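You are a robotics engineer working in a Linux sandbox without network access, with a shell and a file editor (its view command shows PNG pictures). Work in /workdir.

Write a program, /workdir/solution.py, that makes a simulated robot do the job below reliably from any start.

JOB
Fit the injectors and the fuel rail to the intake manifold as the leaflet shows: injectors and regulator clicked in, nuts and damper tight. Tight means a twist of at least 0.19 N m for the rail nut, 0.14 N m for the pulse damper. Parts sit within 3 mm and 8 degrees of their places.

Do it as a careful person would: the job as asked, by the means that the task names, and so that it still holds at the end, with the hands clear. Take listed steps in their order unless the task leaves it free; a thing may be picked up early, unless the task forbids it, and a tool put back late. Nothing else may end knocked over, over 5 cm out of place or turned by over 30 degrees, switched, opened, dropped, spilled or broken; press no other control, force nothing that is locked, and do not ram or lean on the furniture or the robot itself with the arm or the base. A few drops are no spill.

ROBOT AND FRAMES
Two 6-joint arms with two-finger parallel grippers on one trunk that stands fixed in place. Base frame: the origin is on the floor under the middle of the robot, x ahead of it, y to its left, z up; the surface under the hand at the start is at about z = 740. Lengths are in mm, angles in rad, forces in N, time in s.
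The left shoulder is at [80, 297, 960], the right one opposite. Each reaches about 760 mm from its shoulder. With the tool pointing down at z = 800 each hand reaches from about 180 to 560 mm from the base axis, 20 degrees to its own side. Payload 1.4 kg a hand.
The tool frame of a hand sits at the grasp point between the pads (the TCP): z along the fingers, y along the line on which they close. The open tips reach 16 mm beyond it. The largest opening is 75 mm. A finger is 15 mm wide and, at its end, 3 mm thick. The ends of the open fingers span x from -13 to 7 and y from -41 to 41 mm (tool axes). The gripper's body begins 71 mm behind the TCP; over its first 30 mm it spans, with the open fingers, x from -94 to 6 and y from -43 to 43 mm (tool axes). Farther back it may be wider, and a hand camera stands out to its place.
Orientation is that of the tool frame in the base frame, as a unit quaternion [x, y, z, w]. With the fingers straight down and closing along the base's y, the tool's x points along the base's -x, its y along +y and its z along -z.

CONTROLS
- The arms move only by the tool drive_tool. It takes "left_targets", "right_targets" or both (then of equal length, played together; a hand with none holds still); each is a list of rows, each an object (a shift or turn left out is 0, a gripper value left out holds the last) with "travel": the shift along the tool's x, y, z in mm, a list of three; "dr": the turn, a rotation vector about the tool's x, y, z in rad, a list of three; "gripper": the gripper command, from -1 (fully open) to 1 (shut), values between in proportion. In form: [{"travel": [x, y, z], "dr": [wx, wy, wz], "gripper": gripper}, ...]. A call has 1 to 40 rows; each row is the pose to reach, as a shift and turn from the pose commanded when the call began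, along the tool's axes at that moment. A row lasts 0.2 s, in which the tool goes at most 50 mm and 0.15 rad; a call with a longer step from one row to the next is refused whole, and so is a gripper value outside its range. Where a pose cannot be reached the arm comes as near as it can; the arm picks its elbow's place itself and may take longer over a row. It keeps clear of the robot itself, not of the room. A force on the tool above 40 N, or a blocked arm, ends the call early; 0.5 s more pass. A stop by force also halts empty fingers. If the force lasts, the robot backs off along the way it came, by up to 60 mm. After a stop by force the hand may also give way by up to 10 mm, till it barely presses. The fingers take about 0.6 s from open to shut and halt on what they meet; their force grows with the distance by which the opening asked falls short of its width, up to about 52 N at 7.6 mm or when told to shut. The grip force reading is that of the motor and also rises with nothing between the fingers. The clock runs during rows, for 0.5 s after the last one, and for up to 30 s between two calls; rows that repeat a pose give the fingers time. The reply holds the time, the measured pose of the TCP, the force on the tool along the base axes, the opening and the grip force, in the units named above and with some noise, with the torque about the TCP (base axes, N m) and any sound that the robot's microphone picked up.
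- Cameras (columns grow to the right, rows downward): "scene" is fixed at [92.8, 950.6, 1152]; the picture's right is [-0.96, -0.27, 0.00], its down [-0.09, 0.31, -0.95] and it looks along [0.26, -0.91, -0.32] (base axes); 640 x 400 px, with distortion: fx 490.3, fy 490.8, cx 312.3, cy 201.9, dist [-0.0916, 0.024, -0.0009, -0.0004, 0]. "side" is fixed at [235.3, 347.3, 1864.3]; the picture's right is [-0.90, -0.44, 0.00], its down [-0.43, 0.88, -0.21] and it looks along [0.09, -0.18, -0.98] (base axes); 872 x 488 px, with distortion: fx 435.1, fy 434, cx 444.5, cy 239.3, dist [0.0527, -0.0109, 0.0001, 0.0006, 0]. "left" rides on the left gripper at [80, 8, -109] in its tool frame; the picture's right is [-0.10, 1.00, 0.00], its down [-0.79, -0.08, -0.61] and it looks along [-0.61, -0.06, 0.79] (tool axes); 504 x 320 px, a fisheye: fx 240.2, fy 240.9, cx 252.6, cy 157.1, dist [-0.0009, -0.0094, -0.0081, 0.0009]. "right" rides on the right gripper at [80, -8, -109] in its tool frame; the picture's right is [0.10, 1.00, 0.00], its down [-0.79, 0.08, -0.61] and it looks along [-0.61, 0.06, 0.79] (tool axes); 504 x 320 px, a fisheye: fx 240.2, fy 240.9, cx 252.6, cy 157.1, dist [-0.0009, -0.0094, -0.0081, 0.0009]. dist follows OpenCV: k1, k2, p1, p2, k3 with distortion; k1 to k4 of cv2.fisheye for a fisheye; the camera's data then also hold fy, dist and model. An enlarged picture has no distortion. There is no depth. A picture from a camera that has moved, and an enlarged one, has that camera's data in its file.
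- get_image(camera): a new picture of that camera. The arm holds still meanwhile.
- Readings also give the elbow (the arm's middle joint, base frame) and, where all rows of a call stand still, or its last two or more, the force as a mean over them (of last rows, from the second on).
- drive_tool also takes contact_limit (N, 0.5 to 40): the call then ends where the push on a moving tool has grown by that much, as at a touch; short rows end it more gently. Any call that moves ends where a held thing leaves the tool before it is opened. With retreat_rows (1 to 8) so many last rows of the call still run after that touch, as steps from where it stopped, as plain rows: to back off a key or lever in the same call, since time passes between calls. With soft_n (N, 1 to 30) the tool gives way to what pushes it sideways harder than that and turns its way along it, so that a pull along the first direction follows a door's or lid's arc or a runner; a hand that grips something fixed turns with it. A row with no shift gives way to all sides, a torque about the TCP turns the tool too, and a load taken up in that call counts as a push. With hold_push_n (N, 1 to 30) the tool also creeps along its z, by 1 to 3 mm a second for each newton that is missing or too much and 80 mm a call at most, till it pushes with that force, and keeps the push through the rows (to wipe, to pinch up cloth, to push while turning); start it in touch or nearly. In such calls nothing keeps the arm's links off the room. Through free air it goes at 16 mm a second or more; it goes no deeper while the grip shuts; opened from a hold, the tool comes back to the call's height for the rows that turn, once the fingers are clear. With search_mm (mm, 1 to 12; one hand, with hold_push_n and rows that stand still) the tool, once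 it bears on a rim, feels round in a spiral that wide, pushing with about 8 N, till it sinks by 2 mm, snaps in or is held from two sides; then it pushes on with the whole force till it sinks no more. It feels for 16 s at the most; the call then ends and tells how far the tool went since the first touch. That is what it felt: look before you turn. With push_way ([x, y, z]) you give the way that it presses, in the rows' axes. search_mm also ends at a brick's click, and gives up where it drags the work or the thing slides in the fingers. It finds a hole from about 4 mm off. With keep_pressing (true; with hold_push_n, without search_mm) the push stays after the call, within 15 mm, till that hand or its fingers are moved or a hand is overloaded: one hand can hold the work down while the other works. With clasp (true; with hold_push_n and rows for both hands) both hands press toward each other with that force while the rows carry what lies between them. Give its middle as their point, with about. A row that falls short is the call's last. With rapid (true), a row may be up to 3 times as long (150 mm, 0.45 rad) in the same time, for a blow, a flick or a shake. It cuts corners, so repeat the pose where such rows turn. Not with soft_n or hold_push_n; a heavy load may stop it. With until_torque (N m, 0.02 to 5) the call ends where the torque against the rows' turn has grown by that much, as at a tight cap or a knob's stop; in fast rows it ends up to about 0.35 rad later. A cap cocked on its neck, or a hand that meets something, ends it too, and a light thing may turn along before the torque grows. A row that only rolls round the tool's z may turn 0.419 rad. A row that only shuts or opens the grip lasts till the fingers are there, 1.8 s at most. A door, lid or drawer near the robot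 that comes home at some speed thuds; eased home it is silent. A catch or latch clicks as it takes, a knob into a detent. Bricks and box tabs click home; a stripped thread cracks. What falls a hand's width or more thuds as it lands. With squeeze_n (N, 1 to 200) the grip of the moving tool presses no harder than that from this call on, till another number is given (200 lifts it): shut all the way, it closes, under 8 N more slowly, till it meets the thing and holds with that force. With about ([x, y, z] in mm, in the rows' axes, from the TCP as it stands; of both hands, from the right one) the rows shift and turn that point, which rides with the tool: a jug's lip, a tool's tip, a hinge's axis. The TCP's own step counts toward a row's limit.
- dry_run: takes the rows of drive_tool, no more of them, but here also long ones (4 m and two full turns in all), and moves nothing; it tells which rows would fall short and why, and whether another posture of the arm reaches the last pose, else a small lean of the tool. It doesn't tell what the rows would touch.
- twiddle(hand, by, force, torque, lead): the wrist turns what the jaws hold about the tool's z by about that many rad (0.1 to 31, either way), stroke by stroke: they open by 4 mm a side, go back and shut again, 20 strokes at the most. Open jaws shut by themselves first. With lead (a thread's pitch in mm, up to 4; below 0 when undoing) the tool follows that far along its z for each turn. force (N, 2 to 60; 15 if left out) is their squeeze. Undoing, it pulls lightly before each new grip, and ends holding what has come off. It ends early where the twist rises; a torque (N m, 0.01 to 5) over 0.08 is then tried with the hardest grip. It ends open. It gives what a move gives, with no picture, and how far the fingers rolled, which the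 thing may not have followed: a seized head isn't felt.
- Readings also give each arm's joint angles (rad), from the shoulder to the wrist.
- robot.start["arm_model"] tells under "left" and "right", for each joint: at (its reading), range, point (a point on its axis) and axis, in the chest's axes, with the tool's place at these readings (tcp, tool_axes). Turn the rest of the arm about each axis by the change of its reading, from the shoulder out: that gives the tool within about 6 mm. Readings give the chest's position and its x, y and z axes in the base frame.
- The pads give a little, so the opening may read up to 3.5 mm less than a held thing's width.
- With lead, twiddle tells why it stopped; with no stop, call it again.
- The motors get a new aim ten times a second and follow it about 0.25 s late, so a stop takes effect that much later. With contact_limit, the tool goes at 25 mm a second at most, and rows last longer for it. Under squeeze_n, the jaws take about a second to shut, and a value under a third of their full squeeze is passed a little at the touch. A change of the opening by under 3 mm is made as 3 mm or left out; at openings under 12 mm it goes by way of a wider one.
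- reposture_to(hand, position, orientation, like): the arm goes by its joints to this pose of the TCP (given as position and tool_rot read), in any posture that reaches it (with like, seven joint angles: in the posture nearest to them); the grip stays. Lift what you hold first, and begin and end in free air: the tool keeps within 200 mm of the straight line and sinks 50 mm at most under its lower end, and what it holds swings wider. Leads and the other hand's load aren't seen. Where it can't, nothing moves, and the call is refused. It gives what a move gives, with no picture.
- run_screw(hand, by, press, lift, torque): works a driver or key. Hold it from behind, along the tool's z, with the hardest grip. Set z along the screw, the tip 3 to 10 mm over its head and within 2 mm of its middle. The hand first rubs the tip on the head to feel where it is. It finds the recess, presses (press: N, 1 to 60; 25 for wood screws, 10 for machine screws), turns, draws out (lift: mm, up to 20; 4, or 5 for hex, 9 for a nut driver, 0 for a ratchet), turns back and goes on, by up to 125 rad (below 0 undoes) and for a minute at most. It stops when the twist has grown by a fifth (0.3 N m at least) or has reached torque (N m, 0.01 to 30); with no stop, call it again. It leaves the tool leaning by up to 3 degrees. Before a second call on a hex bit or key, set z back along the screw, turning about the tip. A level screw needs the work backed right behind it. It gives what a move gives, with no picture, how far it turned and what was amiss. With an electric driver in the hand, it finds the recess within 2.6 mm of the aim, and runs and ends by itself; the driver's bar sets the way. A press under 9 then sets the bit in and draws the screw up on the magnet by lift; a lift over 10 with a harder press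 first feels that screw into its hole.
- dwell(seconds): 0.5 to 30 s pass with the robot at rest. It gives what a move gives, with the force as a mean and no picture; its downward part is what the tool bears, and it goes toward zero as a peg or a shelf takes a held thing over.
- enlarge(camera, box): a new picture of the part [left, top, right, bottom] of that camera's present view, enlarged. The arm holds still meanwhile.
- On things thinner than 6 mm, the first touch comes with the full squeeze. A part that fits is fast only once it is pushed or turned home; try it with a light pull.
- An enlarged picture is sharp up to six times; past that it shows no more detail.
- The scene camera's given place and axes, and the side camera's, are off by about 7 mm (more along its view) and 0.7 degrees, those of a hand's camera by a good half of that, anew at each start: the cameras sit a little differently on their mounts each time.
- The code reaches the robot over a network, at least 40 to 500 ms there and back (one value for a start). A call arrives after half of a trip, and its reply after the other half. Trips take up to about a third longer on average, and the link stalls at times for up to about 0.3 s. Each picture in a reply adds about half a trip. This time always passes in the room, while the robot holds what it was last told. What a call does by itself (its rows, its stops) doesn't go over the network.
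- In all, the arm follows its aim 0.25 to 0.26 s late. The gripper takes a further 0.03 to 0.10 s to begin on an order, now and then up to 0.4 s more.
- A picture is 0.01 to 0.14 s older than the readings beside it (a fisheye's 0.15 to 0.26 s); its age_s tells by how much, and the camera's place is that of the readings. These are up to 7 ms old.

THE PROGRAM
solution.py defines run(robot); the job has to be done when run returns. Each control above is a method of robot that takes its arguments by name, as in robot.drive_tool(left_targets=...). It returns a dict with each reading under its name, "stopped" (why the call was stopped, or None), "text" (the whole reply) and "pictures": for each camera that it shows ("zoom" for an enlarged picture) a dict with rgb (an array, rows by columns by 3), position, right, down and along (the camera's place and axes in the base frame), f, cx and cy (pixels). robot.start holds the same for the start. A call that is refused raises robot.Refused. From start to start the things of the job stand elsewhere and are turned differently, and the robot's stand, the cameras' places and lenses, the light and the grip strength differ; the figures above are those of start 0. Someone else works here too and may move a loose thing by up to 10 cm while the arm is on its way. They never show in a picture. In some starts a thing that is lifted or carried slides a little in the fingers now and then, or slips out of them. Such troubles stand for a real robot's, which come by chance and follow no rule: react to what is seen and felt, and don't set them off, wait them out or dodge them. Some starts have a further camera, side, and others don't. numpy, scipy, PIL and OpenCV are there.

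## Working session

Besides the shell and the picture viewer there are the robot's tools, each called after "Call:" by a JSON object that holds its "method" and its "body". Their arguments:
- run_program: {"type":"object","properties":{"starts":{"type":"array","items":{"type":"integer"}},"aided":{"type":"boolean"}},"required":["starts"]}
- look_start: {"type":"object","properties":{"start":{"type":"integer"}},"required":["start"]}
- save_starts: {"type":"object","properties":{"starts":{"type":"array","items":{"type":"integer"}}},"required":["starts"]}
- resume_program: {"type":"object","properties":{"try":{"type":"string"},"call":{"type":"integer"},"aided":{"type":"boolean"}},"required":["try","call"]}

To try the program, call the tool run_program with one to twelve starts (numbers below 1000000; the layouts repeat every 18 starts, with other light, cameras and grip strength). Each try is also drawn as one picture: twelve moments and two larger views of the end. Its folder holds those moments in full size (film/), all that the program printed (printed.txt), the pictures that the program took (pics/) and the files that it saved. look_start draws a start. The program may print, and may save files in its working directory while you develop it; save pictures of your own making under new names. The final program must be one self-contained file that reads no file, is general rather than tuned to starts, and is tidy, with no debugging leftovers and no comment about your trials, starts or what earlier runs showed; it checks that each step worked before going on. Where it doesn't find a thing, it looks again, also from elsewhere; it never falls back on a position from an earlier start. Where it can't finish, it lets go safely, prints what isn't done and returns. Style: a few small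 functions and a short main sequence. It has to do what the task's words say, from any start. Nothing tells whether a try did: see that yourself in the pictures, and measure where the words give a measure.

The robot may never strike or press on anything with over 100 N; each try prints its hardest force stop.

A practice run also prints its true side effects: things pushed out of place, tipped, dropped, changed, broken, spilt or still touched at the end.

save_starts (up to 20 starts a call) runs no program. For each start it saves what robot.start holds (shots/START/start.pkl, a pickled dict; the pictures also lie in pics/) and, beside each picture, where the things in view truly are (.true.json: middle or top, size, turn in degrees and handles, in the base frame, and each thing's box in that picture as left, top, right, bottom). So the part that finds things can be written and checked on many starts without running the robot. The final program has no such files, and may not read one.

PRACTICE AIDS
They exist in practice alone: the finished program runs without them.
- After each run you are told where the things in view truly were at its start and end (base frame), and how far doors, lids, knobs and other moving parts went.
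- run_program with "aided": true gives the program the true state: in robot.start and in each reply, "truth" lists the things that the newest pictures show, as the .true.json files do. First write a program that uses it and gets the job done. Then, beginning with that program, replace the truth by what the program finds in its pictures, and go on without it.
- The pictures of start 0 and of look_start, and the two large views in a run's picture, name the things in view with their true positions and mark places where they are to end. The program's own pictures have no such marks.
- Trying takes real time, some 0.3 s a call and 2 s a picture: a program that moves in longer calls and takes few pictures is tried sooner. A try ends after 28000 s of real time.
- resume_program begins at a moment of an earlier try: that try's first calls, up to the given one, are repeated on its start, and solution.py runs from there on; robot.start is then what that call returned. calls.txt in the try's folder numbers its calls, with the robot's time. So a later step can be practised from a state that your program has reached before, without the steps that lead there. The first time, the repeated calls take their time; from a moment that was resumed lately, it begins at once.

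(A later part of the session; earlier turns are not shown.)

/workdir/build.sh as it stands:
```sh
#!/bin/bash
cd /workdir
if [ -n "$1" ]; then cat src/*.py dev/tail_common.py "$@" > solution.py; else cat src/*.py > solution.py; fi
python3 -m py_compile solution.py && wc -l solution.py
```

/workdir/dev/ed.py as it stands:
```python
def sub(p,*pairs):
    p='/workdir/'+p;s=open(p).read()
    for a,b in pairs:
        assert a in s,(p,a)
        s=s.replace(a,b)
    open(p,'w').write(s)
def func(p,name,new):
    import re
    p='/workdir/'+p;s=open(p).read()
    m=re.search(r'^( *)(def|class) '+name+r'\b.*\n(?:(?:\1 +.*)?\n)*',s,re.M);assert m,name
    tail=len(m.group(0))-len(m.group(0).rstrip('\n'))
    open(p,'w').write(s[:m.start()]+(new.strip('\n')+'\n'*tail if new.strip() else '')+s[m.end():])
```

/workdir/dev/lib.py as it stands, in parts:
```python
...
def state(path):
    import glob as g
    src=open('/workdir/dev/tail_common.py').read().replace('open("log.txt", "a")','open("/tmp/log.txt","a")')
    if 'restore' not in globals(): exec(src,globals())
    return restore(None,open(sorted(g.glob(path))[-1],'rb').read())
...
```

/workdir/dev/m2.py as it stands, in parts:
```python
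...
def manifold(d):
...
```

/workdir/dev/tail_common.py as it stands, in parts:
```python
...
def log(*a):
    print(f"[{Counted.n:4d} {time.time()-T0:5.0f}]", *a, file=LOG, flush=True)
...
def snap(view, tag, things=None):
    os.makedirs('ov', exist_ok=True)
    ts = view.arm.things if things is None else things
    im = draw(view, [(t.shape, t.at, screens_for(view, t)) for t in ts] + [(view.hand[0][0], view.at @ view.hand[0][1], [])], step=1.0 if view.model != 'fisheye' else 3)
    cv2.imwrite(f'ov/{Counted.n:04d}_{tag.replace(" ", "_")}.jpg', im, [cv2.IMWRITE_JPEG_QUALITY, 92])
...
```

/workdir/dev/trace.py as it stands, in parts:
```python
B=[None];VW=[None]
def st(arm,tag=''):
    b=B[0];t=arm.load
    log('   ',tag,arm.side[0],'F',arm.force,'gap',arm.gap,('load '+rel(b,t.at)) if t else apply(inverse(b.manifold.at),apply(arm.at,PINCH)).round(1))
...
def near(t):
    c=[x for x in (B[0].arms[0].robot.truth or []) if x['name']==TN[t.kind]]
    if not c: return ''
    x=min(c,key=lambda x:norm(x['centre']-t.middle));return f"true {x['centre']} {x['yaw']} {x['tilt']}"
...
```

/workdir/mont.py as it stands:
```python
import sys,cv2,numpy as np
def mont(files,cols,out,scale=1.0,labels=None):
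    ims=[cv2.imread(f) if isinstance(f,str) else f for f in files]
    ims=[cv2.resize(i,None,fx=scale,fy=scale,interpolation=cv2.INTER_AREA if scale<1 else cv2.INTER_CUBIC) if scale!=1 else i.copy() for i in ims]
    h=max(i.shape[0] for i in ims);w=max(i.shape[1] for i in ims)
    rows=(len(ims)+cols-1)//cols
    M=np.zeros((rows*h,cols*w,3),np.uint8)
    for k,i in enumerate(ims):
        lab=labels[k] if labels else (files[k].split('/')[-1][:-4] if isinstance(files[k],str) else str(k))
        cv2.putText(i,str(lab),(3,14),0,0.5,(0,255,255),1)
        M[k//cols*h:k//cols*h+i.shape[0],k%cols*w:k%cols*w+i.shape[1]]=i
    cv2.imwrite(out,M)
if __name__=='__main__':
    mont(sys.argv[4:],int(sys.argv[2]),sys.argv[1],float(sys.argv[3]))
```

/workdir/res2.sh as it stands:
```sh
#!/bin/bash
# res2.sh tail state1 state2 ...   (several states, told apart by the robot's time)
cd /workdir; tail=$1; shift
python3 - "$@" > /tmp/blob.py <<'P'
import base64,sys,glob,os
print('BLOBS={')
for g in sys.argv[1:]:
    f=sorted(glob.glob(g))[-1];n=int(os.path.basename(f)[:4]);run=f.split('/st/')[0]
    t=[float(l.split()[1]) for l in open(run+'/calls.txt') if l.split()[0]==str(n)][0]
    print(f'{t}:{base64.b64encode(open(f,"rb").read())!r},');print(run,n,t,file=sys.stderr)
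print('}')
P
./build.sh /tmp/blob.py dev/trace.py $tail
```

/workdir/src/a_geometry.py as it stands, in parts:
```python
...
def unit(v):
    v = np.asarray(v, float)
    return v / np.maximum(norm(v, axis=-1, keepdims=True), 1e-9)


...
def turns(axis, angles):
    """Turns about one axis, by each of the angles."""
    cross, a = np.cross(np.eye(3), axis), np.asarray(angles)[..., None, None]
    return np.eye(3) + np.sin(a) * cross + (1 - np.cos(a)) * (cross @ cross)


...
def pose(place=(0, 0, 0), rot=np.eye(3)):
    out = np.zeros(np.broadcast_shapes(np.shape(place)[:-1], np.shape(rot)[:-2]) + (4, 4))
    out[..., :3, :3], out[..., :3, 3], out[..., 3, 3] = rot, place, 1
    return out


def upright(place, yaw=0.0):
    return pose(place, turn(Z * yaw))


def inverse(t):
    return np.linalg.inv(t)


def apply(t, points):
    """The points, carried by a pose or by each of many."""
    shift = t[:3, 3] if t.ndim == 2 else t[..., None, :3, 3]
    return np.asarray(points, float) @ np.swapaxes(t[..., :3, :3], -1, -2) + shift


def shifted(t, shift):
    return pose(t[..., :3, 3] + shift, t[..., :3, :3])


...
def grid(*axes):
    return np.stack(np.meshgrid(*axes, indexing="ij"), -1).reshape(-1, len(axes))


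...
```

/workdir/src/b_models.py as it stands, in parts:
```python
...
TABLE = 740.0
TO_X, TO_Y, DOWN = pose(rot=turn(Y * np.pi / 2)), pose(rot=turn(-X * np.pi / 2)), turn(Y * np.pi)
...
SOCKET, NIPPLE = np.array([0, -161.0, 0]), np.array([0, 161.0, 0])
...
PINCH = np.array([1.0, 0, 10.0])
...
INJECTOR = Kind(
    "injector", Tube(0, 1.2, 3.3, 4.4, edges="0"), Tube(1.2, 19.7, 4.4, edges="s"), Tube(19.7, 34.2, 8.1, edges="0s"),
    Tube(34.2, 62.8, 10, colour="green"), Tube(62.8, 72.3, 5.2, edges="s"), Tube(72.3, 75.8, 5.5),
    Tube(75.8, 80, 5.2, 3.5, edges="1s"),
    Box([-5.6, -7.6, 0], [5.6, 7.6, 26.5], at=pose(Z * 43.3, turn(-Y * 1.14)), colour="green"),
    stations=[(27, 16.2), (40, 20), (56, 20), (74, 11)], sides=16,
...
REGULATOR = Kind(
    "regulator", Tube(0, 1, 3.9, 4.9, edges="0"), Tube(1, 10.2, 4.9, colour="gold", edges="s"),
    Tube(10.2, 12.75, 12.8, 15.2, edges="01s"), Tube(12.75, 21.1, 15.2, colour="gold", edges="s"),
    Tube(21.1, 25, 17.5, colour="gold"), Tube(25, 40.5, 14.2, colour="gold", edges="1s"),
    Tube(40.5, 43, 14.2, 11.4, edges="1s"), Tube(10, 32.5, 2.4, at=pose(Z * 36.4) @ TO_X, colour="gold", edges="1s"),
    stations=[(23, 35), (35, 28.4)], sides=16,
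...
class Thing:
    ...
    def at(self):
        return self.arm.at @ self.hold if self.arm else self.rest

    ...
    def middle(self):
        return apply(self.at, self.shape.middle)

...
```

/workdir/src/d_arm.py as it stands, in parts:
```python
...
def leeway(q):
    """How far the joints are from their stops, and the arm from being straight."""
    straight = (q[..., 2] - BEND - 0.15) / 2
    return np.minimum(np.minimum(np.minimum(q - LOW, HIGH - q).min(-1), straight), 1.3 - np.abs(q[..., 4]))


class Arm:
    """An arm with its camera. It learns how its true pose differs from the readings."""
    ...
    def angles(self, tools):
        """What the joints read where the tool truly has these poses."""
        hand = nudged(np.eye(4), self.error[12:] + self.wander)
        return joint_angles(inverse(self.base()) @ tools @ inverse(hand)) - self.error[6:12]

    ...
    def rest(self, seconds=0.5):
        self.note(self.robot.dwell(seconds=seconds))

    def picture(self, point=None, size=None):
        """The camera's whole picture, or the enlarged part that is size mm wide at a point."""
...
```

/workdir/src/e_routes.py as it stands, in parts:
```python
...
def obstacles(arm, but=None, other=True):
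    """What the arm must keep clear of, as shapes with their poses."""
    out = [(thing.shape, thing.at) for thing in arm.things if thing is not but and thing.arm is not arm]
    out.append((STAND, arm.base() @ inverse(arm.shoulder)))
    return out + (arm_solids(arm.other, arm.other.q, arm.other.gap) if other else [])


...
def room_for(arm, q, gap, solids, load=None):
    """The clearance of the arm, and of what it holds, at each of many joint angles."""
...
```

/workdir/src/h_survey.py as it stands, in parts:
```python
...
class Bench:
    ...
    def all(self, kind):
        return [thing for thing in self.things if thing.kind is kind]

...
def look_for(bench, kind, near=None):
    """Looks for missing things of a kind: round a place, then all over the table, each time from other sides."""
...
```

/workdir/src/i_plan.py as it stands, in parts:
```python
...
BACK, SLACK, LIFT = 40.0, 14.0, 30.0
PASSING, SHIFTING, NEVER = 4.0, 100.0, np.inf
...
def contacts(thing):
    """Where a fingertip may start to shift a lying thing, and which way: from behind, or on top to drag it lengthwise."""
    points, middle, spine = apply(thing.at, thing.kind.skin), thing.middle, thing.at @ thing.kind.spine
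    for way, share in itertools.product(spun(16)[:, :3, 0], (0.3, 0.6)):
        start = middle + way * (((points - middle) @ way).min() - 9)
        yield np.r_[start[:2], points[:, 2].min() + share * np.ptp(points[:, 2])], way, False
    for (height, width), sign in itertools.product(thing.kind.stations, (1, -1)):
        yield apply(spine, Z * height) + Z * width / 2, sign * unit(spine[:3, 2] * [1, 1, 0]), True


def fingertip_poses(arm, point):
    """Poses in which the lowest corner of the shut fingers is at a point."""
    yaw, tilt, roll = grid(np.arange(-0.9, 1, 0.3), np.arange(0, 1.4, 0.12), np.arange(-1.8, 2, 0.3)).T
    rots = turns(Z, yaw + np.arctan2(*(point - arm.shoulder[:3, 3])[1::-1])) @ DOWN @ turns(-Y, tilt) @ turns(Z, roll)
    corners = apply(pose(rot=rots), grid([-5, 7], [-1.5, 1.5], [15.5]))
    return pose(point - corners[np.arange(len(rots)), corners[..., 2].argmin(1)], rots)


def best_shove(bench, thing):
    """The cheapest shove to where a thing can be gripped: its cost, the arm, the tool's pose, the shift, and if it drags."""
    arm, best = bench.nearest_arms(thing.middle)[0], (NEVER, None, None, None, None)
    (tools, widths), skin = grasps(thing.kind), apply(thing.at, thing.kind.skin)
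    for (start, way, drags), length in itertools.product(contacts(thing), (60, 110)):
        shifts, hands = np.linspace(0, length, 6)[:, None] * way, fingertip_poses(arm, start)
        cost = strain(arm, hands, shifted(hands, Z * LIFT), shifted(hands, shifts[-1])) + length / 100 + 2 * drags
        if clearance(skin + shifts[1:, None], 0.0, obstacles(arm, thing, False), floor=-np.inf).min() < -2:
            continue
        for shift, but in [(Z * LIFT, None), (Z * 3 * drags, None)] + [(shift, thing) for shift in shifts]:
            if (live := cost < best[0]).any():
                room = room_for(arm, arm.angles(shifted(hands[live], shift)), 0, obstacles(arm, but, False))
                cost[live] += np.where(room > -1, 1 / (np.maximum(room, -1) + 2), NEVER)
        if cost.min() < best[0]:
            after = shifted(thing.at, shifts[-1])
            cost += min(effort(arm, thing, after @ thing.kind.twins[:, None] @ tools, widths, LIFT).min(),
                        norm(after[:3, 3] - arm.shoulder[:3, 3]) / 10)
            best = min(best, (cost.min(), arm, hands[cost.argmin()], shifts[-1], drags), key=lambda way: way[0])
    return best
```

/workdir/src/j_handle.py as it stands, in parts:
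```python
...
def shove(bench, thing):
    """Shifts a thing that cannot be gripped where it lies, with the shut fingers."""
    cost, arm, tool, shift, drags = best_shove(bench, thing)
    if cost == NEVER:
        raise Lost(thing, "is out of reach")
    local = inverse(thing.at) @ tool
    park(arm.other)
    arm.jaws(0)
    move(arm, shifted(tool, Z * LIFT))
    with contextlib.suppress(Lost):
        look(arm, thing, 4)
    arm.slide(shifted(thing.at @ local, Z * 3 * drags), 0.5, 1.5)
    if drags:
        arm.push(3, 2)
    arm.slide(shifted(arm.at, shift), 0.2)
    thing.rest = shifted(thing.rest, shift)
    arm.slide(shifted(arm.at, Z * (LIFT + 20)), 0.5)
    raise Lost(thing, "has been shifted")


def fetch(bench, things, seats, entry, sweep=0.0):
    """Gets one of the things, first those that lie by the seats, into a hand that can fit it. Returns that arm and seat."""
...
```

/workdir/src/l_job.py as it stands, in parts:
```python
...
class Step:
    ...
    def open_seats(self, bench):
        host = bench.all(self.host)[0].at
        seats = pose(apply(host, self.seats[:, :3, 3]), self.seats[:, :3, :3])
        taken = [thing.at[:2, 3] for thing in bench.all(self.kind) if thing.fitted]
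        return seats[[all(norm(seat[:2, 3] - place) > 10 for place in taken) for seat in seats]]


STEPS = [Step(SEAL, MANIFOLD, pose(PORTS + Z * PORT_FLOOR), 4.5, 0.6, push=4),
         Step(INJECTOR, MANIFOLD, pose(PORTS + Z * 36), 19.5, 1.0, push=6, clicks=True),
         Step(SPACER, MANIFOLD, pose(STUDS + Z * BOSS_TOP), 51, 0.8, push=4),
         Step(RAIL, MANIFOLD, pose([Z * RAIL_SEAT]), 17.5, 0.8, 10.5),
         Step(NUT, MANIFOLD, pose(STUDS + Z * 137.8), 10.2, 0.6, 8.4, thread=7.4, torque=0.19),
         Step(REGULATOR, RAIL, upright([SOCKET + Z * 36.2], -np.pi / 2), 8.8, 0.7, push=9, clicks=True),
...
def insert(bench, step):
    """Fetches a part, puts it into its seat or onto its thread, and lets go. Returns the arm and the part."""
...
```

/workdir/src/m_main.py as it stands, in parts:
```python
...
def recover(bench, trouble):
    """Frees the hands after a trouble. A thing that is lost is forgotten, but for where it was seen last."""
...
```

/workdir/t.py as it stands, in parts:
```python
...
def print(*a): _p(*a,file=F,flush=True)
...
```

```bash
cd /workdir; for r in 044_start20 045_start28; do echo == $r; sed -E 's/ <(body|fetch|follow_)//g' runs/$r/log.txt | cut -c1-200; done
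```

```text
== 044_start20
[ 128    53] AT [804.53 445.35 754.09] true [802.0, 445.0, 749.0] -67.0 90
[ 128    58] SHOVE [804.53 445.35 754.09] 81.02424205607426 [-55.61 -22.52  -0.  ] True
[ 133    62]   look left injector 0.57 moved [4.4 5.1 0.5] [265.4 421.9  15.3] z[-0.92 -0.38 -0.  ] x[-0.38  0.92  0.1 ]
[ 136    63]     push3  l F [-2.  -0.3  4.5] gap 0.0 [200.7 389.   19.5]
[ 138    65] TROUBLE the injector has been shifted  <shove
[ 142    66] recovered None
[ 142    66] LOOK_FOR injector [753.33 427.88 754.55]
[ 152    77] inspect injector [791. 443. 751.] 0.56 [249.7 420.   14.4] z[-0.82 -0.58  0.  ] x[-0.58  0.81  0.09]
[ 152    77] AT [799.24 441.62 753.77] true [796.0, 442.0, 749.0] -54.0 90
[ 152    79] SHOVE [799.24 441.62 753.77] 10.46504641125103 [-48.96 -34.69   0.  ] True
[ 156    83]   look left injector 0.52 moved [ 5.9 -2.   0.7] [255.7 417.9  16. ] z[-0.82 -0.57 -0.01] x[-0.57  0.81  0.13]
[ 159    85]     push3  l F [-4.4 -1.   3.9] gap 0.0 [196.1 379.2  20.7]
[ 161    86] TROUBLE the injector has been shifted  <shove
[ 165    87] recovered None
[ 165    87] LOOK_FOR injector [756.17 404.89 754.51]
[ 175    94] inspect injector [796. 442. 751.] 0.56 [252.2 419.3  14.5] z[-0.83 -0.57  0.  ] x[-0.56  0.82  0.09]
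[ 175    94] AT [801.19 441.3  753.78] true [799.0, 441.0, 749.0] -55.0 90
[ 175    96] SHOVE [801.19 441.3  753.78] 8.86045749909071 [-49.5 -33.9   0. ] True
[ 179    99]   look left injector 0.54 moved [4.2 1.7 0.3] [256.4 421.   15.2] z[-0.82 -0.57 -0.01] x[-0.56  0.82  0.09]
[ 181   100]     push3  l F [-1.3 -1.   5.1] gap 0.0 [199.1 377.1  22.1]
[ 183   102] TROUBLE the injector has been shifted  <shove
[ 187   104] recovered None
[ 187   104] LOOK_FOR injector [755.94 409.09 754.05]
[ 197   111] inspect injector [799. 442. 751.] 0.56 [250.  429.5  13.4] z[-0.6  -0.8   0.01] x[-0.8   0.6   0.07]
[ 197   111] AT [810.05 443.89 752.95] true [805.0, 445.0, 749.0] -37.0 90
[ 197   113] SHOVE [810.05 443.89 752.95] 81.38158047378488 [-65.77 -88.18   0.  ] True
[ 201   115]   look left injector 0.51 moved [ 3.7 -1.   1. ] [254.  428.3  14.8] z[-0.6  -0.8  -0.01] x[-0.79  0.6   0.08]
[ 203   117]     push3  l F [-7.7 -0.9  5.6] gap 0.0 [210.9 373.3  22.2]
[ 205   120] TROUBLE the injector has been shifted  <shove
[ 209   121] recovered None
[ 209   121] LOOK_FOR injector [748.02 354.72 753.97]
[ 219   128] inspect injector [800. 443. 751.] 0.57 [245.6 431.4  14.3] z[-0.52 -0.85  0.  ] x[-0.85  0.52  0.1 ]
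[ 219   128] AT [809.18 444.35 753.69] true [807.0, 444.0, 749.0] -31.0 90
[ 219   130] SHOVE [809.18 444.35 753.69] 10.56531242800011 [-57.13 -94.     0.  ] True
[ 223   132]   look left injector 0.51 moved [ 5.1 -1.7  1.8] [250.8 429.6  16.3] z[-0.52 -0.85 -0.  ] x[-0.85  0.52  0.09]
[ 226   134]     push3  l F [-0.8 -0.7  3.9] gap 0.0 [215.1 369.9  20.7]
== 045_start28
[ 132    59] AT [ 695.81 -213.68  757.08] true [692.0, -214.0, 758.0] 75.0 104
[ 132    68] SHOVE [ 695.81 -213.68  757.08] 68.05224511552863 [ -0. -60.   0.] False
[ 137    73]   look right regulator 0.67 moved [ 0.6 -4.4 -1.2] [ 147.2 -118.6   20.7] z[ 0.94 -0.24 -0.23] x[0.25 0.97 0.02]
[ 138    74]     FORCE r F [-1.1  0.9 25. ] gap 0.0 [205.8 -89.9  75.8]
[ 138    74] TROUBLE the right arm was stopped on its way  <follow <slide <shove
[ 139    74]    !! dwell stopped (right hand): the force on the tool passed its limit at 40 N (the readings are from after the stop); the commanded pose is now the measured one {} ['stops so far: 1, t
[ 142    75] recovered None
[ 142    75] AT [ 696.39 -218.04  755.87] true [692.0, -214.0, 758.0] 75.0 104
[ 142    81] SHOVE [ 696.39 -218.04  755.87] 8.410698048551518 [  -0. -110.    0.] False
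[ 147    86]   look right regulator 0.68 moved [1.9 7.1 0.5] [ 149.  -111.1   21.1] z[ 0.94 -0.26 -0.21] x[ 0.26  0.97 -0.03]
[ 154    89] TROUBLE the regulator has been shifted  <shove
[ 158    91] recovered None
[ 158    91] LOOK_FOR regulator [ 698.27 -320.94  756.34]
[ 168   106] inspect regulator [ 692. -316.  757.] 0.66 [ 147.9 -217.5   22. ] z[ 0.9   0.36 -0.25] x[ 0.26 -0.    0.96]
[ 168   106] AT [ 696.36 -311.38  765.23] true [692.0, -309.0, 765.0] -2.0 104
[ 168   107] grip right regulator h23 t2.55 [ 147.9 -217.5   23.3] z[ 0.9   0.36 -0.25] x[ 0.26 -0.    0.96]
[ 172   110]   look right regulator 0.66 moved [-1.4 -0.7  0.8] [ 146.5 -217.9   24.5] z[ 0.91  0.33 -0.26] x[0.27 0.03 0.96]
[ 176   111]   look right regulator 0.63 moved [-1.5  2.9 -0. ] [ 145.2 -215.2   23.6] z[ 0.91  0.36 -0.23] x[ 0.25 -0.    0.97]
[ 182   113]     gripped r F [ 0.1  0.1 -0.2] gap 34.0 [ 166.4 -206.3   21.6]
[ 185   114]   hold right 0.70 [ 0.7 -0.4  1.6  0.2  0.2  0.9] gap 34.0
[ 185   114] TROUBLE the regulator cannot be brought to its place as it lies 
[ 188   116] PUT_AWAY right
[ 191   122]     push3  r F [-1.4  0.1  5. ] gap 34.0 load [-167.1  228.    26.4] z[ 0.6   0.77 -0.21] x[0.22 0.09 0.97]
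[ 195   124] recovered None
[ 195   124] LOOK_FOR regulator [375.05 143.8  769.47]
[ 207   141] inspect regulator [383. 142. 757.] 0.69 [-153.9  218.3   18.9] z[ 0.55  0.8  -0.23] x[ 0.59 -0.17  0.79]
[ 207   141] AT [389.33 132.76 763.74] true [388.0, 134.0, 764.0] -16.0 104
[ 207   143] grip left regulator h23 t1.50 [-153.9  218.3   22.9] z[ 0.55  0.8  -0.23] x[ 0.59 -0.17  0.79]
[ 211   145]   look left regulator 0.69 moved [-0.  -0.1 -2.7] [-153.9  218.1   20.6] z[ 0.54  0.8  -0.26] x[ 0.59 -0.15  0.79]
[ 218   147]   look left regulator 0.67 moved [-0.3 -0.5  0. ] [-154.2  217.6   20.8] z[ 0.54  0.8  -0.26] x[ 0.61 -0.16  0.77]
[ 220   148]     gripped l F [ 1.4 -0.5  0.9] gap 34.0 [-142.3  236.1   15.2]
[ 223   150]   hold left 0.62 [ 1.1  1.7 -2.   3.6 -3.6  0.6] gap 34.0
[ 227   154]   hold left 0.62 [ 0.2  0.3 -0.   0.6 -0.4 -0.3] gap 34.0
[ 227   154] grip right regulator h35 t0.30 [-200.7   93.4  227.9] z[-0.74 -0.27  0.62] x[-0.26  0.96  0.1 ]
[ 232   158]   look right regulator 0.67 moved [-1.6  4.4  2.5] [-202.6   97.8  229.9] z[-0.72 -0.26  0.65] x[-0.28  0.96  0.08]
[ 237   161]   look right regulator 0.65 moved [-0.4 -1.   0.4] [-202.9   96.7  230.4] z[-0.72 -0.26  0.64] x[-0.27  0.96  0.09]
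[ 242   163]     gripped r F [0.5 1.5 0.2] gap 26.6 [-227.6   87.1  253.3]
[ 247   166]   hold right 0.58 [-0.5 -0.6 -0.3 -2.   1.2  1. ] gap 26.6
[ 247   166] FETCHED right
```

View /workdir/runs/044_start20/film.png

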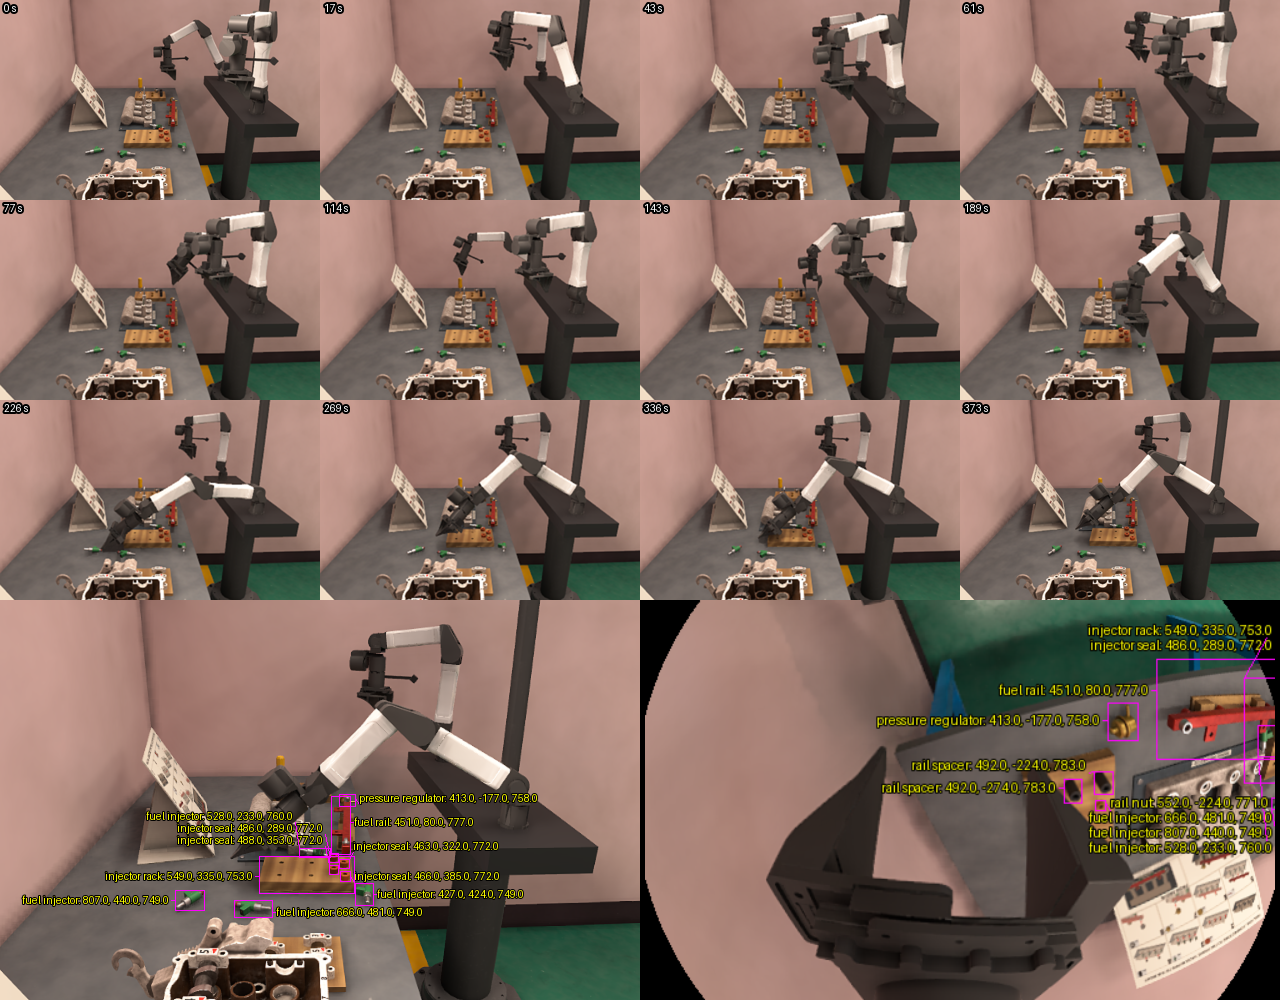

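```bash
cd /workdir; ls runs/045_start28/film runs/045_start28/ov runs/044_start20/ov | tr '\n' ' '; sed -n '133,156p' runs/045_start28/calls.txt | tr '\n' ';'; python3 mont.py /tmp/m.png 4 0.75 runs/045_start28/ov/0137_look.jpg runs/045_start28/ov/0147_look.jpg runs/044_start20/ov/0133_look.jpg runs/044_start20/ov/0156_look.jpg
```

```text
runs/044_start20/ov: 0133_look.jpg 0152_insp_injector_0.56.jpg 0156_look.jpg 0175_insp_injector_0.56.jpg 0179_look.jpg 0197_insp_injector_0.56.jpg 0201_look.jpg 0219_insp_injector_0.57.jpg 0223_look.jpg  runs/045_start28/film: 00_0s.png 01_26s.png 02_42s.png 03_64s.png 04_90s.png 05_106s.png 06_151s.png 07_184s.png 08_240s.png 09_305s.png 10_360s.png 11_437s.png  runs/045_start28/ov: 0137_look.jpg 0147_look.jpg 0168_insp_regulator_0.66.jpg 0172_look.jpg 0176_look.jpg 0185_hold0.jpg 0207_insp_regulator_0.69.jpg 0211_look.jpg 0218_look.jpg 0223_hold0.jpg 0227_hold0.jpg 0232_look.jpg 0237_look.jpg 0247_hold0.jpg 133 240.3 s drive_tool;134 241.6 s drive_tool;135 245.4 s drive_tool;136 246.6 s dwell;137 246.8 s enlarge;138 249.2 s drive_tool;139 250.8 s dwell;140 252.0 s dwell;141 253.2 s drive_tool;142 254.5 s drive_tool;143 261.6 s drive_tool;144 266.5 s drive_tool;145 270.6 s drive_tool;146 271.8 s dwell;147 272.1 s enlarge;148 273.8 s drive_tool;149 274.9 s drive_tool;150 275.8 s drive_tool;151 276.8 s drive_tool;152 277.7 s drive_tool;153 281.6 s drive_tool;154 283.2 s drive_tool;155 284.4 s dwell;156 285.6 s dwell;
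```

View /tmp/m.png

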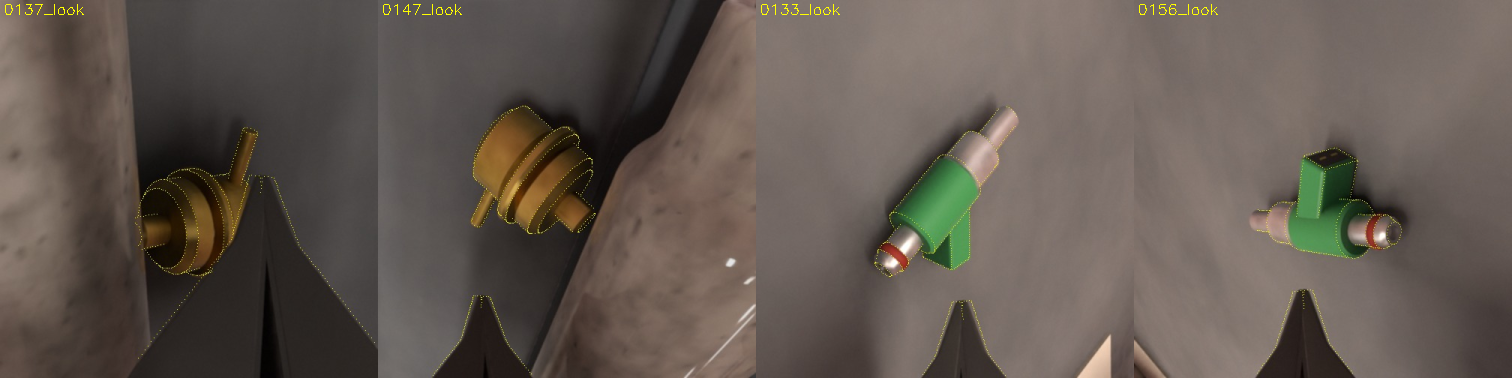

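View /workdir/runs/045_start28/film.png

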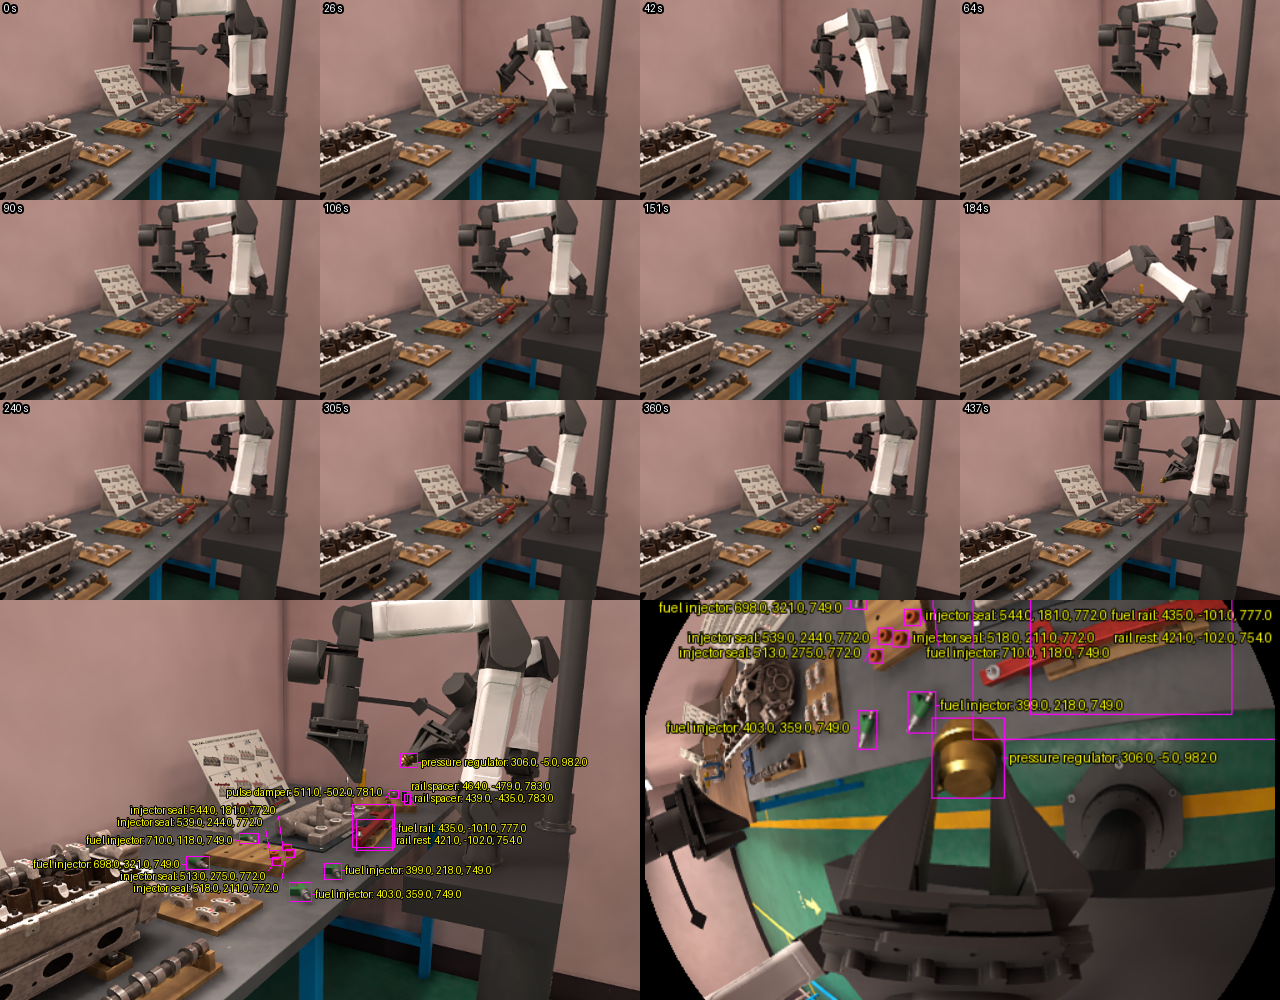

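```bash
cd /workdir; cat > /tmp/a.py <<'E'
import sys;sys.path.insert(0,'dev')
from lib import *
import lib
b=state('runs/043_start20/st/2317_trouble.pkl');t=max(b.all(INJECTOR),key=lambda t:t.middle[0]);arm=b.arms[0]
t.rest=shifted(t.rest,-Z*(t.at[2,3]-750));print(t.at.round(2))
side,tilt,h=grid(np.arange(64)*np.pi/32,np.arange(0,1.6,.05),[74,78]).T
out=(5.5*abs(np.sin(tilt))+6*abs(np.cos(tilt))-3.5)
for sh in (0,1):
    tools=pose(rot=turns(Z,side))@pose(np.c_[-out*sh,0*h,h],DOWN@turns(-Y,tilt))@pose(-PINCH)
    T=t.at@tools;q=arm.angles(T);ease=leeway(q);ok=np.flatnonzero(ease>0.0)
    for gap in (17,25):
        room=room_for(arm,q[ok],gap,obstacles(arm,t,False))
        for j in np.argsort(-room)[:3]:
            i=ok[j];print(sh,gap,ease[i].round(2),room[j].round(1),'h',h[i],'t',tilt[i].round(2),'z',T[i,:3,2].round(2),'y',T[i,:3,1].round(2),q[i].round(2))
E
OMP_NUM_THREADS=1 python3 /tmp/a.py
```

```text
[[ -0.38  -0.03  -0.92 836.21]
 [  0.92   0.08  -0.38 471.61]
 [  0.09  -1.    -0.   750.  ]
 [  0.     0.     0.     1.  ]]
0 17 0.04 -36.9 h 78.0 t 1.0 z [ 0.81 -0.54 -0.24] y [ 0.1  -0.26  0.96] [ 0.36  1.73  0.51 -0.25  0.9   2.02]
0 17 0.08 -38.5 h 74.0 t 0.95 z [ 0.84 -0.5  -0.23] y [ 0.1  -0.26  0.96] [ 0.34  1.72  0.55 -0.32  0.84  1.98]
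0 17 0.08 -38.6 h 78.0 t 0.95 z [ 0.84 -0.5  -0.23] y [ 0.1  -0.26  0.96] [ 0.34  1.69  0.63 -0.37  0.84  1.98]
0 25 0.04 -36.9 h 78.0 t 1.0 z [ 0.81 -0.54 -0.24] y [ 0.1  -0.26  0.96] [ 0.36  1.73  0.51 -0.25  0.9   2.02]
0 25 0.08 -38.5 h 74.0 t 0.95 z [ 0.84 -0.5  -0.23] y [ 0.1  -0.26  0.96] [ 0.34  1.72  0.55 -0.32  0.84  1.98]
0 25 0.08 -38.6 h 78.0 t 0.95 z [ 0.84 -0.5  -0.23] y [ 0.1  -0.26  0.96] [ 0.34  1.69  0.63 -0.37  0.84  1.98]
1 17 0.04 -35.6 h 78.0 t 1.0 z [ 0.81 -0.54 -0.24] y [ 0.1  -0.26  0.96] [ 0.36  1.72  0.52 -0.25  0.9   2.02]
1 17 0.07 -37.3 h 74.0 t 0.95 z [ 0.84 -0.5  -0.23] y [ 0.1  -0.26  0.96] [ 0.35  1.72  0.56 -0.32  0.85  1.99]
1 17 0.07 -37.3 h 78.0 t 0.95 z [ 0.84 -0.5  -0.23] y [ 0.1  -0.26  0.96] [ 0.35  1.68  0.64 -0.37  0.85  1.99]
1 25 0.04 -35.6 h 78.0 t 1.0 z [ 0.81 -0.54 -0.24] y [ 0.1  -0.26  0.96] [ 0.36  1.72  0.52 -0.25  0.9   2.02]
1 25 0.07 -37.3 h 74.0 t 0.95 z [ 0.84 -0.5  -0.23] y [ 0.1  -0.26  0.96] [ 0.35  1.72  0.56 -0.32  0.85  1.99]
1 25 0.07 -37.3 h 78.0 t 0.95 z [ 0.84 -0.5  -0.23] y [ 0.1  -0.26  0.96] [ 0.35  1.68  0.64 -0.37  0.85  1.99]
```

```bash
cd /workdir; cat > /tmp/e.py <<'E'
import sys;sys.path.insert(0,'dev')
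from ed import *
func('src/i_plan.py','fingertip_poses','''
def fingertip_poses(arm, point):
    """Poses in which the end of the shut fingers is over a point, and reaches down to it."""
    yaw, tilt, roll = grid(np.arange(-0.9, 1, 0.3), np.arange(0, 1.4, 0.12), np.arange(-1.8, 2, 0.2)).T
    rots = turns(Z, yaw + np.arctan2(*(point - arm.shoulder[:3, 3])[1::-1])) @ DOWN @ turns(-Y, tilt) @ turns(Z, roll)
    corners = apply(pose(rot=rots), grid([-5, 7], [-2.9, 2.9], [15.5]))
    lower = corners[..., 2] < corners[..., 2].min(1, keepdims=True) + 3
    return pose(point - (corners * lower[..., None]).sum(1) / lower.sum(1, keepdims=True), rots)
''')
sub('src/i_plan.py',('''+ length / 100 + 2 * drags
''','''+ length / 100
        cost += np.abs(hands[:, :3, 0] @ way) + drags * (2 + np.abs(hands[:, :3, 0] @ np.c_[12 * Z, 5 * way]).sum(1))
'''),('''[(Z * LIFT, None), (Z * 3 * drags, None)] + [(shift, thing) for shift in shifts]:''','''[(Z * LIFT, None), (Z * 3 * drags, None)] + [(shift - Z * 10 * drags, thing) for shift in shifts]:'''))
sub('src/j_handle.py',('''    local = inverse(thing.at) @ tool
''','''    planned = thing.middle
'''),('''shifted(thing.at @ local, Z * 3 * drags)''','''shifted(tool, thing.middle - planned + Z * 3 * drags)'''))
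E
python3 /tmp/e.py; cat > dev/t_shove.py <<'E'
def body(b):
    K=INJECTOR if b.manifold.at[0,3]>560 else REGULATOR
    seats=STEPS[1].open_seats(b) if K is INJECTOR else b.manifold.at@upright([SOCKET+Z*139],-np.pi/2)
    tr=None
    for _ in range(4):
        try:
            if tr: recover(b,tr);look_for(b,K,b.last_seen.pop(K,None)) if isinstance(tr,Lost) else 0
            t=max(b.all(K),key=lambda t:t.middle[0]);log('AT',t.middle,near(t))
            arm,seat=fetch(b,[t],seats,20);log('FETCHED',arm.side);break
        except Trouble as e: tr=e
_sl=Arm.slide
def sl(arm,target,pace=1.0,within=None):
    if pace==0.2:
        a=arm.at
        for s in np.linspace(0,1,5):
            if s: _sl(arm,shifted(arm.at,(target[:3,3]-a[:3,3])/4),pace)
            arm.rest();st(arm,'drag');t=max(B[0].all(INJECTOR),key=lambda t:t.middle[0]);snap(arm.picture(apply(arm.at,Z*15),110),'drag',[]);log(near(t),arm.at[:3,:3].T.round(2).tolist())
    else: _sl(arm,target,pace,within)
Arm.slide=sl
E
./res2.sh dev/t_shove.py 'runs/043_start20/st/*survey*'
```

```text
2381 solution.pyruns/043_start20 128 207.8
```

Call:
{"method": "resume_program", "body": {"try": "runs/043_start20", "call": 128, "aided": true}}

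```text
start 20: the program ran to its end; ended at 382 s after 133 calls; force stops 0; side effects: none; picture: runs/046_start20/film.png
truly, at the start (base frame, mm): injector seal middle [490.0, 398.0, 772.0], turned -90.0 degrees; injector seal middle [514.0, 366.0, 772.0], turned -90.0 degrees; injector seal middle [490.0, 334.0, 772.0], turned -90.0 degrees; injector seal middle [514.0, 302.0, 772.0], turned -90.0 degrees; rail spacer middle [492.0, -224.0, 783.0], turned -90.0 degrees; rail spacer middle [492.0, -274.0, 783.0], turned -90.0 degrees; fuel rail middle [451.0, 80.0, 777.0], turned -95.0 degrees; fuel injector middle [666.0, 481.0, 749.0], turned 76.0 degrees; fuel injector middle [802.0, 445.0, 749.0], turned -67.0 degrees; fuel injector middle [528.0, 233.0, 760.0], turned 72.0 degrees; fuel injector middle [427.0, 424.0, 749.0], turned -8.0 degrees; rail nut middle [552.0, -224.0, 771.0], turned -90.0 degrees; rail nut middle [552.0, -274.0, 771.0], turned -90.0 degrees; pressure regulator middle [413.0, -177.0, 758.0], turned -179.0 degrees; pulse damper middle [522.0, -317.0, 781.0], turned -90.0 degrees; fittings board middle [567.0, -269.0, 753.0], turned -90.0 degrees
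truly, at the end (base frame, mm): injector seal middle [466.0, 386.0, 772.0], turned -89.0 degrees; injector seal middle [491.0, 354.0, 772.0], turned -88.0 degrees; injector seal middle [468.0, 322.0, 772.0], turned -89.0 degrees; injector seal middle [493.0, 291.0, 772.0], turned -88.0 degrees; rail spacer middle [492.0, -224.0, 783.0], turned -90.0 degrees; rail spacer middle [492.0, -274.0, 783.0], turned -90.0 degrees; fuel rail middle [451.0, 80.0, 777.0], turned -95.0 degrees; fuel injector middle [666.0, 481.0, 749.0], turned 76.0 degrees; fuel injector middle [808.0, 436.0, 749.0], turned -62.0 degrees; fuel injector middle [528.0, 233.0, 760.0], turned 72.0 degrees; fuel injector middle [427.0, 424.0, 749.0], turned -8.0 degrees; rail nut middle [552.0, -224.0, 771.0], turned -90.0 degrees; rail nut middle [552.0, -274.0, 771.0], turned -90.0 degrees; pressure regulator middle [413.0, -177.0, 758.0], turned -179.0 degrees; pulse damper middle [522.0, -317.0, 781.0], turned -90.0 degrees; injector rack middle [553.0, 340.0, 753.0], turned -88.0 degrees
```

```bash
cd /workdir; r=046_start20; sed -E 's/ <(body|fetch|follow_)//g' runs/$r/log.txt | cut -c1-170 | head -44; python3 mont.py /tmp/m.png 5 0.6 $(ls runs/$r/ov/*drag* | head -10)
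```

```text
[ 128     0] AT [804.53 445.35 754.09] true [802.0, 445.0, 749.0] -67.0 90
[ 128     5] SHOVE [804.53 445.35 754.09] 84.56159867736683 [-55.61 -22.52  -0.  ] True
[ 132     9]   look left injector 0.52 moved [ 6.8  2.3 -0.7] [268.1 418.6  15. ] z[-0.93 -0.37 -0.01] x[-0.37  0.92  0.13]
[ 136    10]     push3  l F [-1.1 -0.6  3.4] gap 0.0 [205.3 391.   23.5]
[ 137    11]     drag l F [-0.1 -1.1  4.5] gap 0.0 [205.3 390.9  23.6]
[ 138    11] true [809.0, 447.0, 750.0] -80.0 91 [[0.49, -0.87, 0.05], [-0.53, -0.34, -0.77], [0.69, 0.36, -0.63]]
[ 140    12]     drag l F [-6.4 -1.2  2.5] gap 0.0 [188.7 385.9  20.3]
[ 141    13] true [794.0, 443.0, 755.0] -135.0 107 [[0.5, -0.87, 0.05], [-0.54, -0.35, -0.77], [0.68, 0.35, -0.64]]
[ 143    13]     drag l F [ 4.7  1.7 -1.9] gap 0.0 [169.5 378.8  10.5]
[ 144    14] true [789.0, 440.0, 749.0] -67.0 90 [[0.5, -0.87, 0.03], [-0.56, -0.35, -0.75], [0.66, 0.35, -0.66]]
[ 146    15]     drag l F [ 2.9  0.5 -0.5] gap 0.0 [154.2 373.   10.3]
[ 147    15] true [789.0, 440.0, 749.0] -67.0 90 [[0.49, -0.87, 0.03], [-0.57, -0.35, -0.74], [0.66, 0.35, -0.67]]
[ 149    17]     drag l F [ 3.8  1.6 -1.3] gap 0.0 [141.7 368.7  12. ]
[ 150    18] true [789.0, 440.0, 749.0] -67.0 90 [[0.5, -0.87, 0.03], [-0.56, -0.35, -0.75], [0.66, 0.36, -0.66]]
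[ 151    18] TROUBLE the injector has been shifted  <shove
[ 155    19] recovered None
[ 155    19] LOOK_FOR injector [755.71 425.12 753.38]
[ 165    31] inspect injector [785. 441. 751.] 0.55 [250.1 413.5  14.3] z[-0.92 -0.39 -0.  ] x[-0.39  0.92  0.09]
[ 165    31] AT [793.85 441.83 753.39] true [789.0, 440.0, 749.0] -67.0 90
[ 165    34] SHOVE [793.85 441.83 753.39] 12.599322876376235 [-55.31 -23.26  -0.  ] True
[ 169    38]   look left injector 0.57 moved [2.5 0.4 1. ] [252.7 413.8  15.2] z[-0.92 -0.39  0.  ] x[-0.38  0.92  0.1 ]
[ 172    39]     push3  l F [-4.4 -1.7  2.7] gap 0.0 [188.  387.4  19.7]
[ 173    40]     drag l F [-0.7  0.1  3.3] gap 0.0 [188.3 387.5  19.7]
[ 174    41] true [795.0, 443.0, 756.0] -142.0 107 [[-0.01, 0.99, -0.12], [0.65, 0.1, 0.76], [0.76, -0.07, -0.64]]
[ 176    41]     drag l F [ 3.6  0.4 -2.1] gap 0.0 [170.1 382.   10.7]
[ 177    42] true [794.0, 444.0, 749.0] -62.0 90 [[-0.01, 0.99, -0.12], [0.67, 0.1, 0.74], [0.75, -0.08, -0.66]]
[ 179    43]     drag l F [ 4.1  0.8 -1.3] gap 0.0 [155.6 375.1   9.6]
[ 180    43] true [794.0, 444.0, 749.0] -62.0 90 [[-0.01, 0.99, -0.12], [0.67, 0.1, 0.74], [0.74, -0.08, -0.66]]
[ 182    45]     drag l F [ 4.   1.4 -2.5] gap 0.0 [140.6 370.    9.3]
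[ 183    45] true [794.0, 444.0, 749.0] -62.0 90 [[-0.0, 0.99, -0.12], [0.67, 0.09, 0.74], [0.74, -0.08, -0.66]]
[ 185    47]     drag l F [ 4.2  1.4 -2.8] gap 0.0 [128.6 365.1   9.5]
[ 186    48] true [794.0, 444.0, 749.0] -62.0 90 [[-0.01, 0.99, -0.12], [0.66, 0.09, 0.74], [0.75, -0.07, -0.66]]
[ 187    49] TROUBLE the injector has been shifted  <shove
[ 191    50] recovered None
[ 191    50] LOOK_FOR injector [741.02 418.98 754.41]
[ 201    59] inspect injector [790. 446. 751.] 0.58 [250.2 419.   14.6] z[-0.89 -0.46  0.  ] x[-0.46  0.88  0.1 ]
[ 201    59] AT [795.95 444.58 753.94] true [794.0, 444.0, 749.0] -62.0 90
[ 201    62] SHOVE [795.95 444.58 753.94] 12.192409881235893 [-53.18 -27.78   0.  ] True
[ 205    65]   look left injector 0.51 moved [ 7.  -2.7  0.8] [257.2 416.2  16.2] z[-0.89 -0.46 -0.01] x[-0.46  0.88  0.12]
[ 210    68]     push3  l F [1.8 0.6 1.7] gap 0.0 [197.2 383.3  21.6]
[ 211    68]     drag l F [2.2 0.2 2.7] gap 0.0 [197.2 383.1  20.8]
[ 212    69] true [802.0, 445.0, 755.0] -129.0 107 [[0.2, -0.98, 0.03], [-0.61, -0.15, -0.77], [0.76, 0.14, -0.63]]
[ 214    69]     drag l F [-10.1  -2.3   1.7] gap 0.0 [178.5 375.6  15.2]
[ 215    70] true [802.0, 446.0, 749.0] -59.0 90 [[0.21, -0.98, 0.04], [-0.64, -0.16, -0.75], [0.74, 0.14, -0.66]]
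```

View /tmp/m.png

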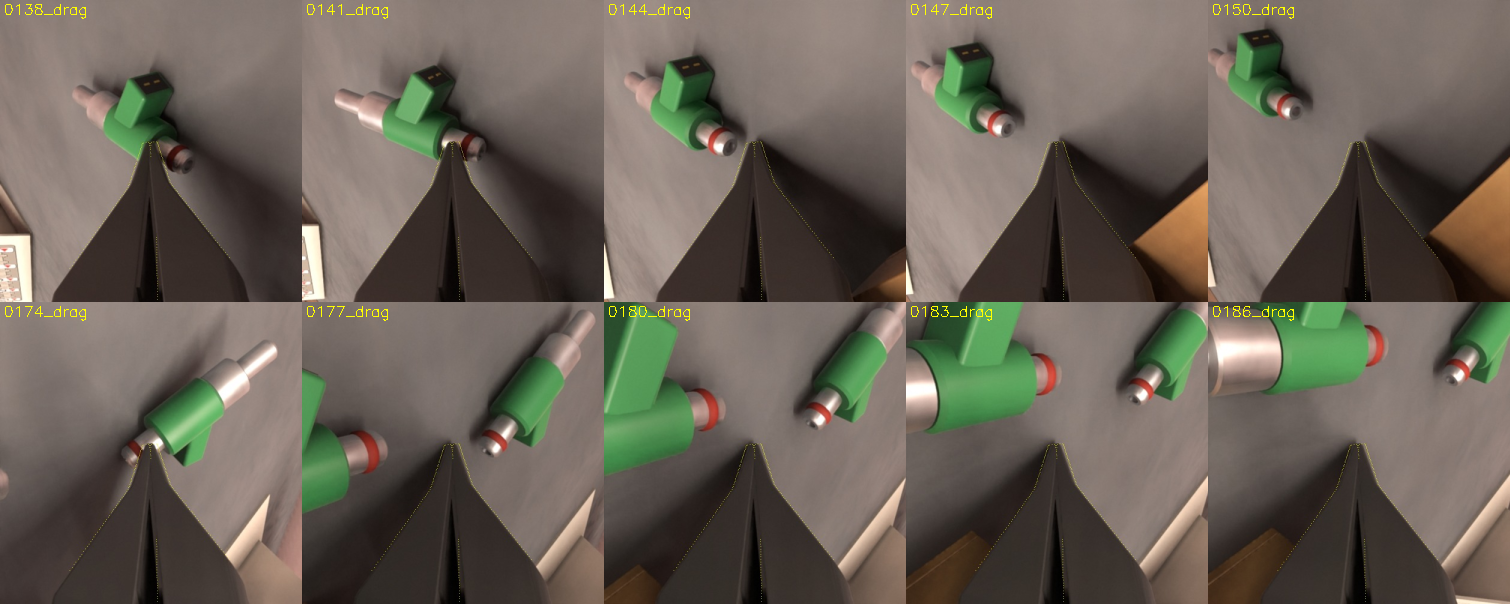

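```bash
cd /workdir; cat > /tmp/e.py <<'E'
import sys;sys.path.insert(0,'dev')
from ed import *
sub('src/i_plan.py',('''    for (height, width), sign in itertools.product(thing.kind.stations, (1, -1)):
        yield apply(spine, Z * height) + Z * width / 2, sign * unit(spine[:3, 2] * [1, 1, 0]), True
''','''    widest = max(width for _, width in thing.kind.stations)
    height = np.mean([height for height, width in thing.kind.stations if width == widest])
    for along, sign in itertools.product((-5, 0, 5), (1, -1)):
        yield apply(spine, Z * (height + along)) + Z * widest / 2, sign * unit(spine[:3, 2] * [1, 1, 0]), True
'''),('''        for shift, but in [(Z * LIFT, None), (Z * 3 * drags, None)] + [(shift - Z * 10 * drags, thing) for shift in shifts]:
''','''        slipped = shifts + Z * (TABLE + 3 - start[2]) * drags
        for shift, but in [(Z * LIFT, None), (Z * 3 * drags, None)] + [(shift, thing) for shift in slipped]:
'''),('''np.where(room > -1, 1 / (np.maximum(room, -1) + 2), NEVER)
        if cost.min() < best''','''np.where(room > 0, 2 / (np.maximum(room, 0) + 1), NEVER)
        if cost.min() < best'''),('(60, 110)):','(40, 70, 110)):'))
E
python3 /tmp/e.py;./res2.sh dev/t_shove.py 'runs/043_start20/st/*survey*'
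```

```text
2384 solution.pyruns/043_start20 128 207.8
```

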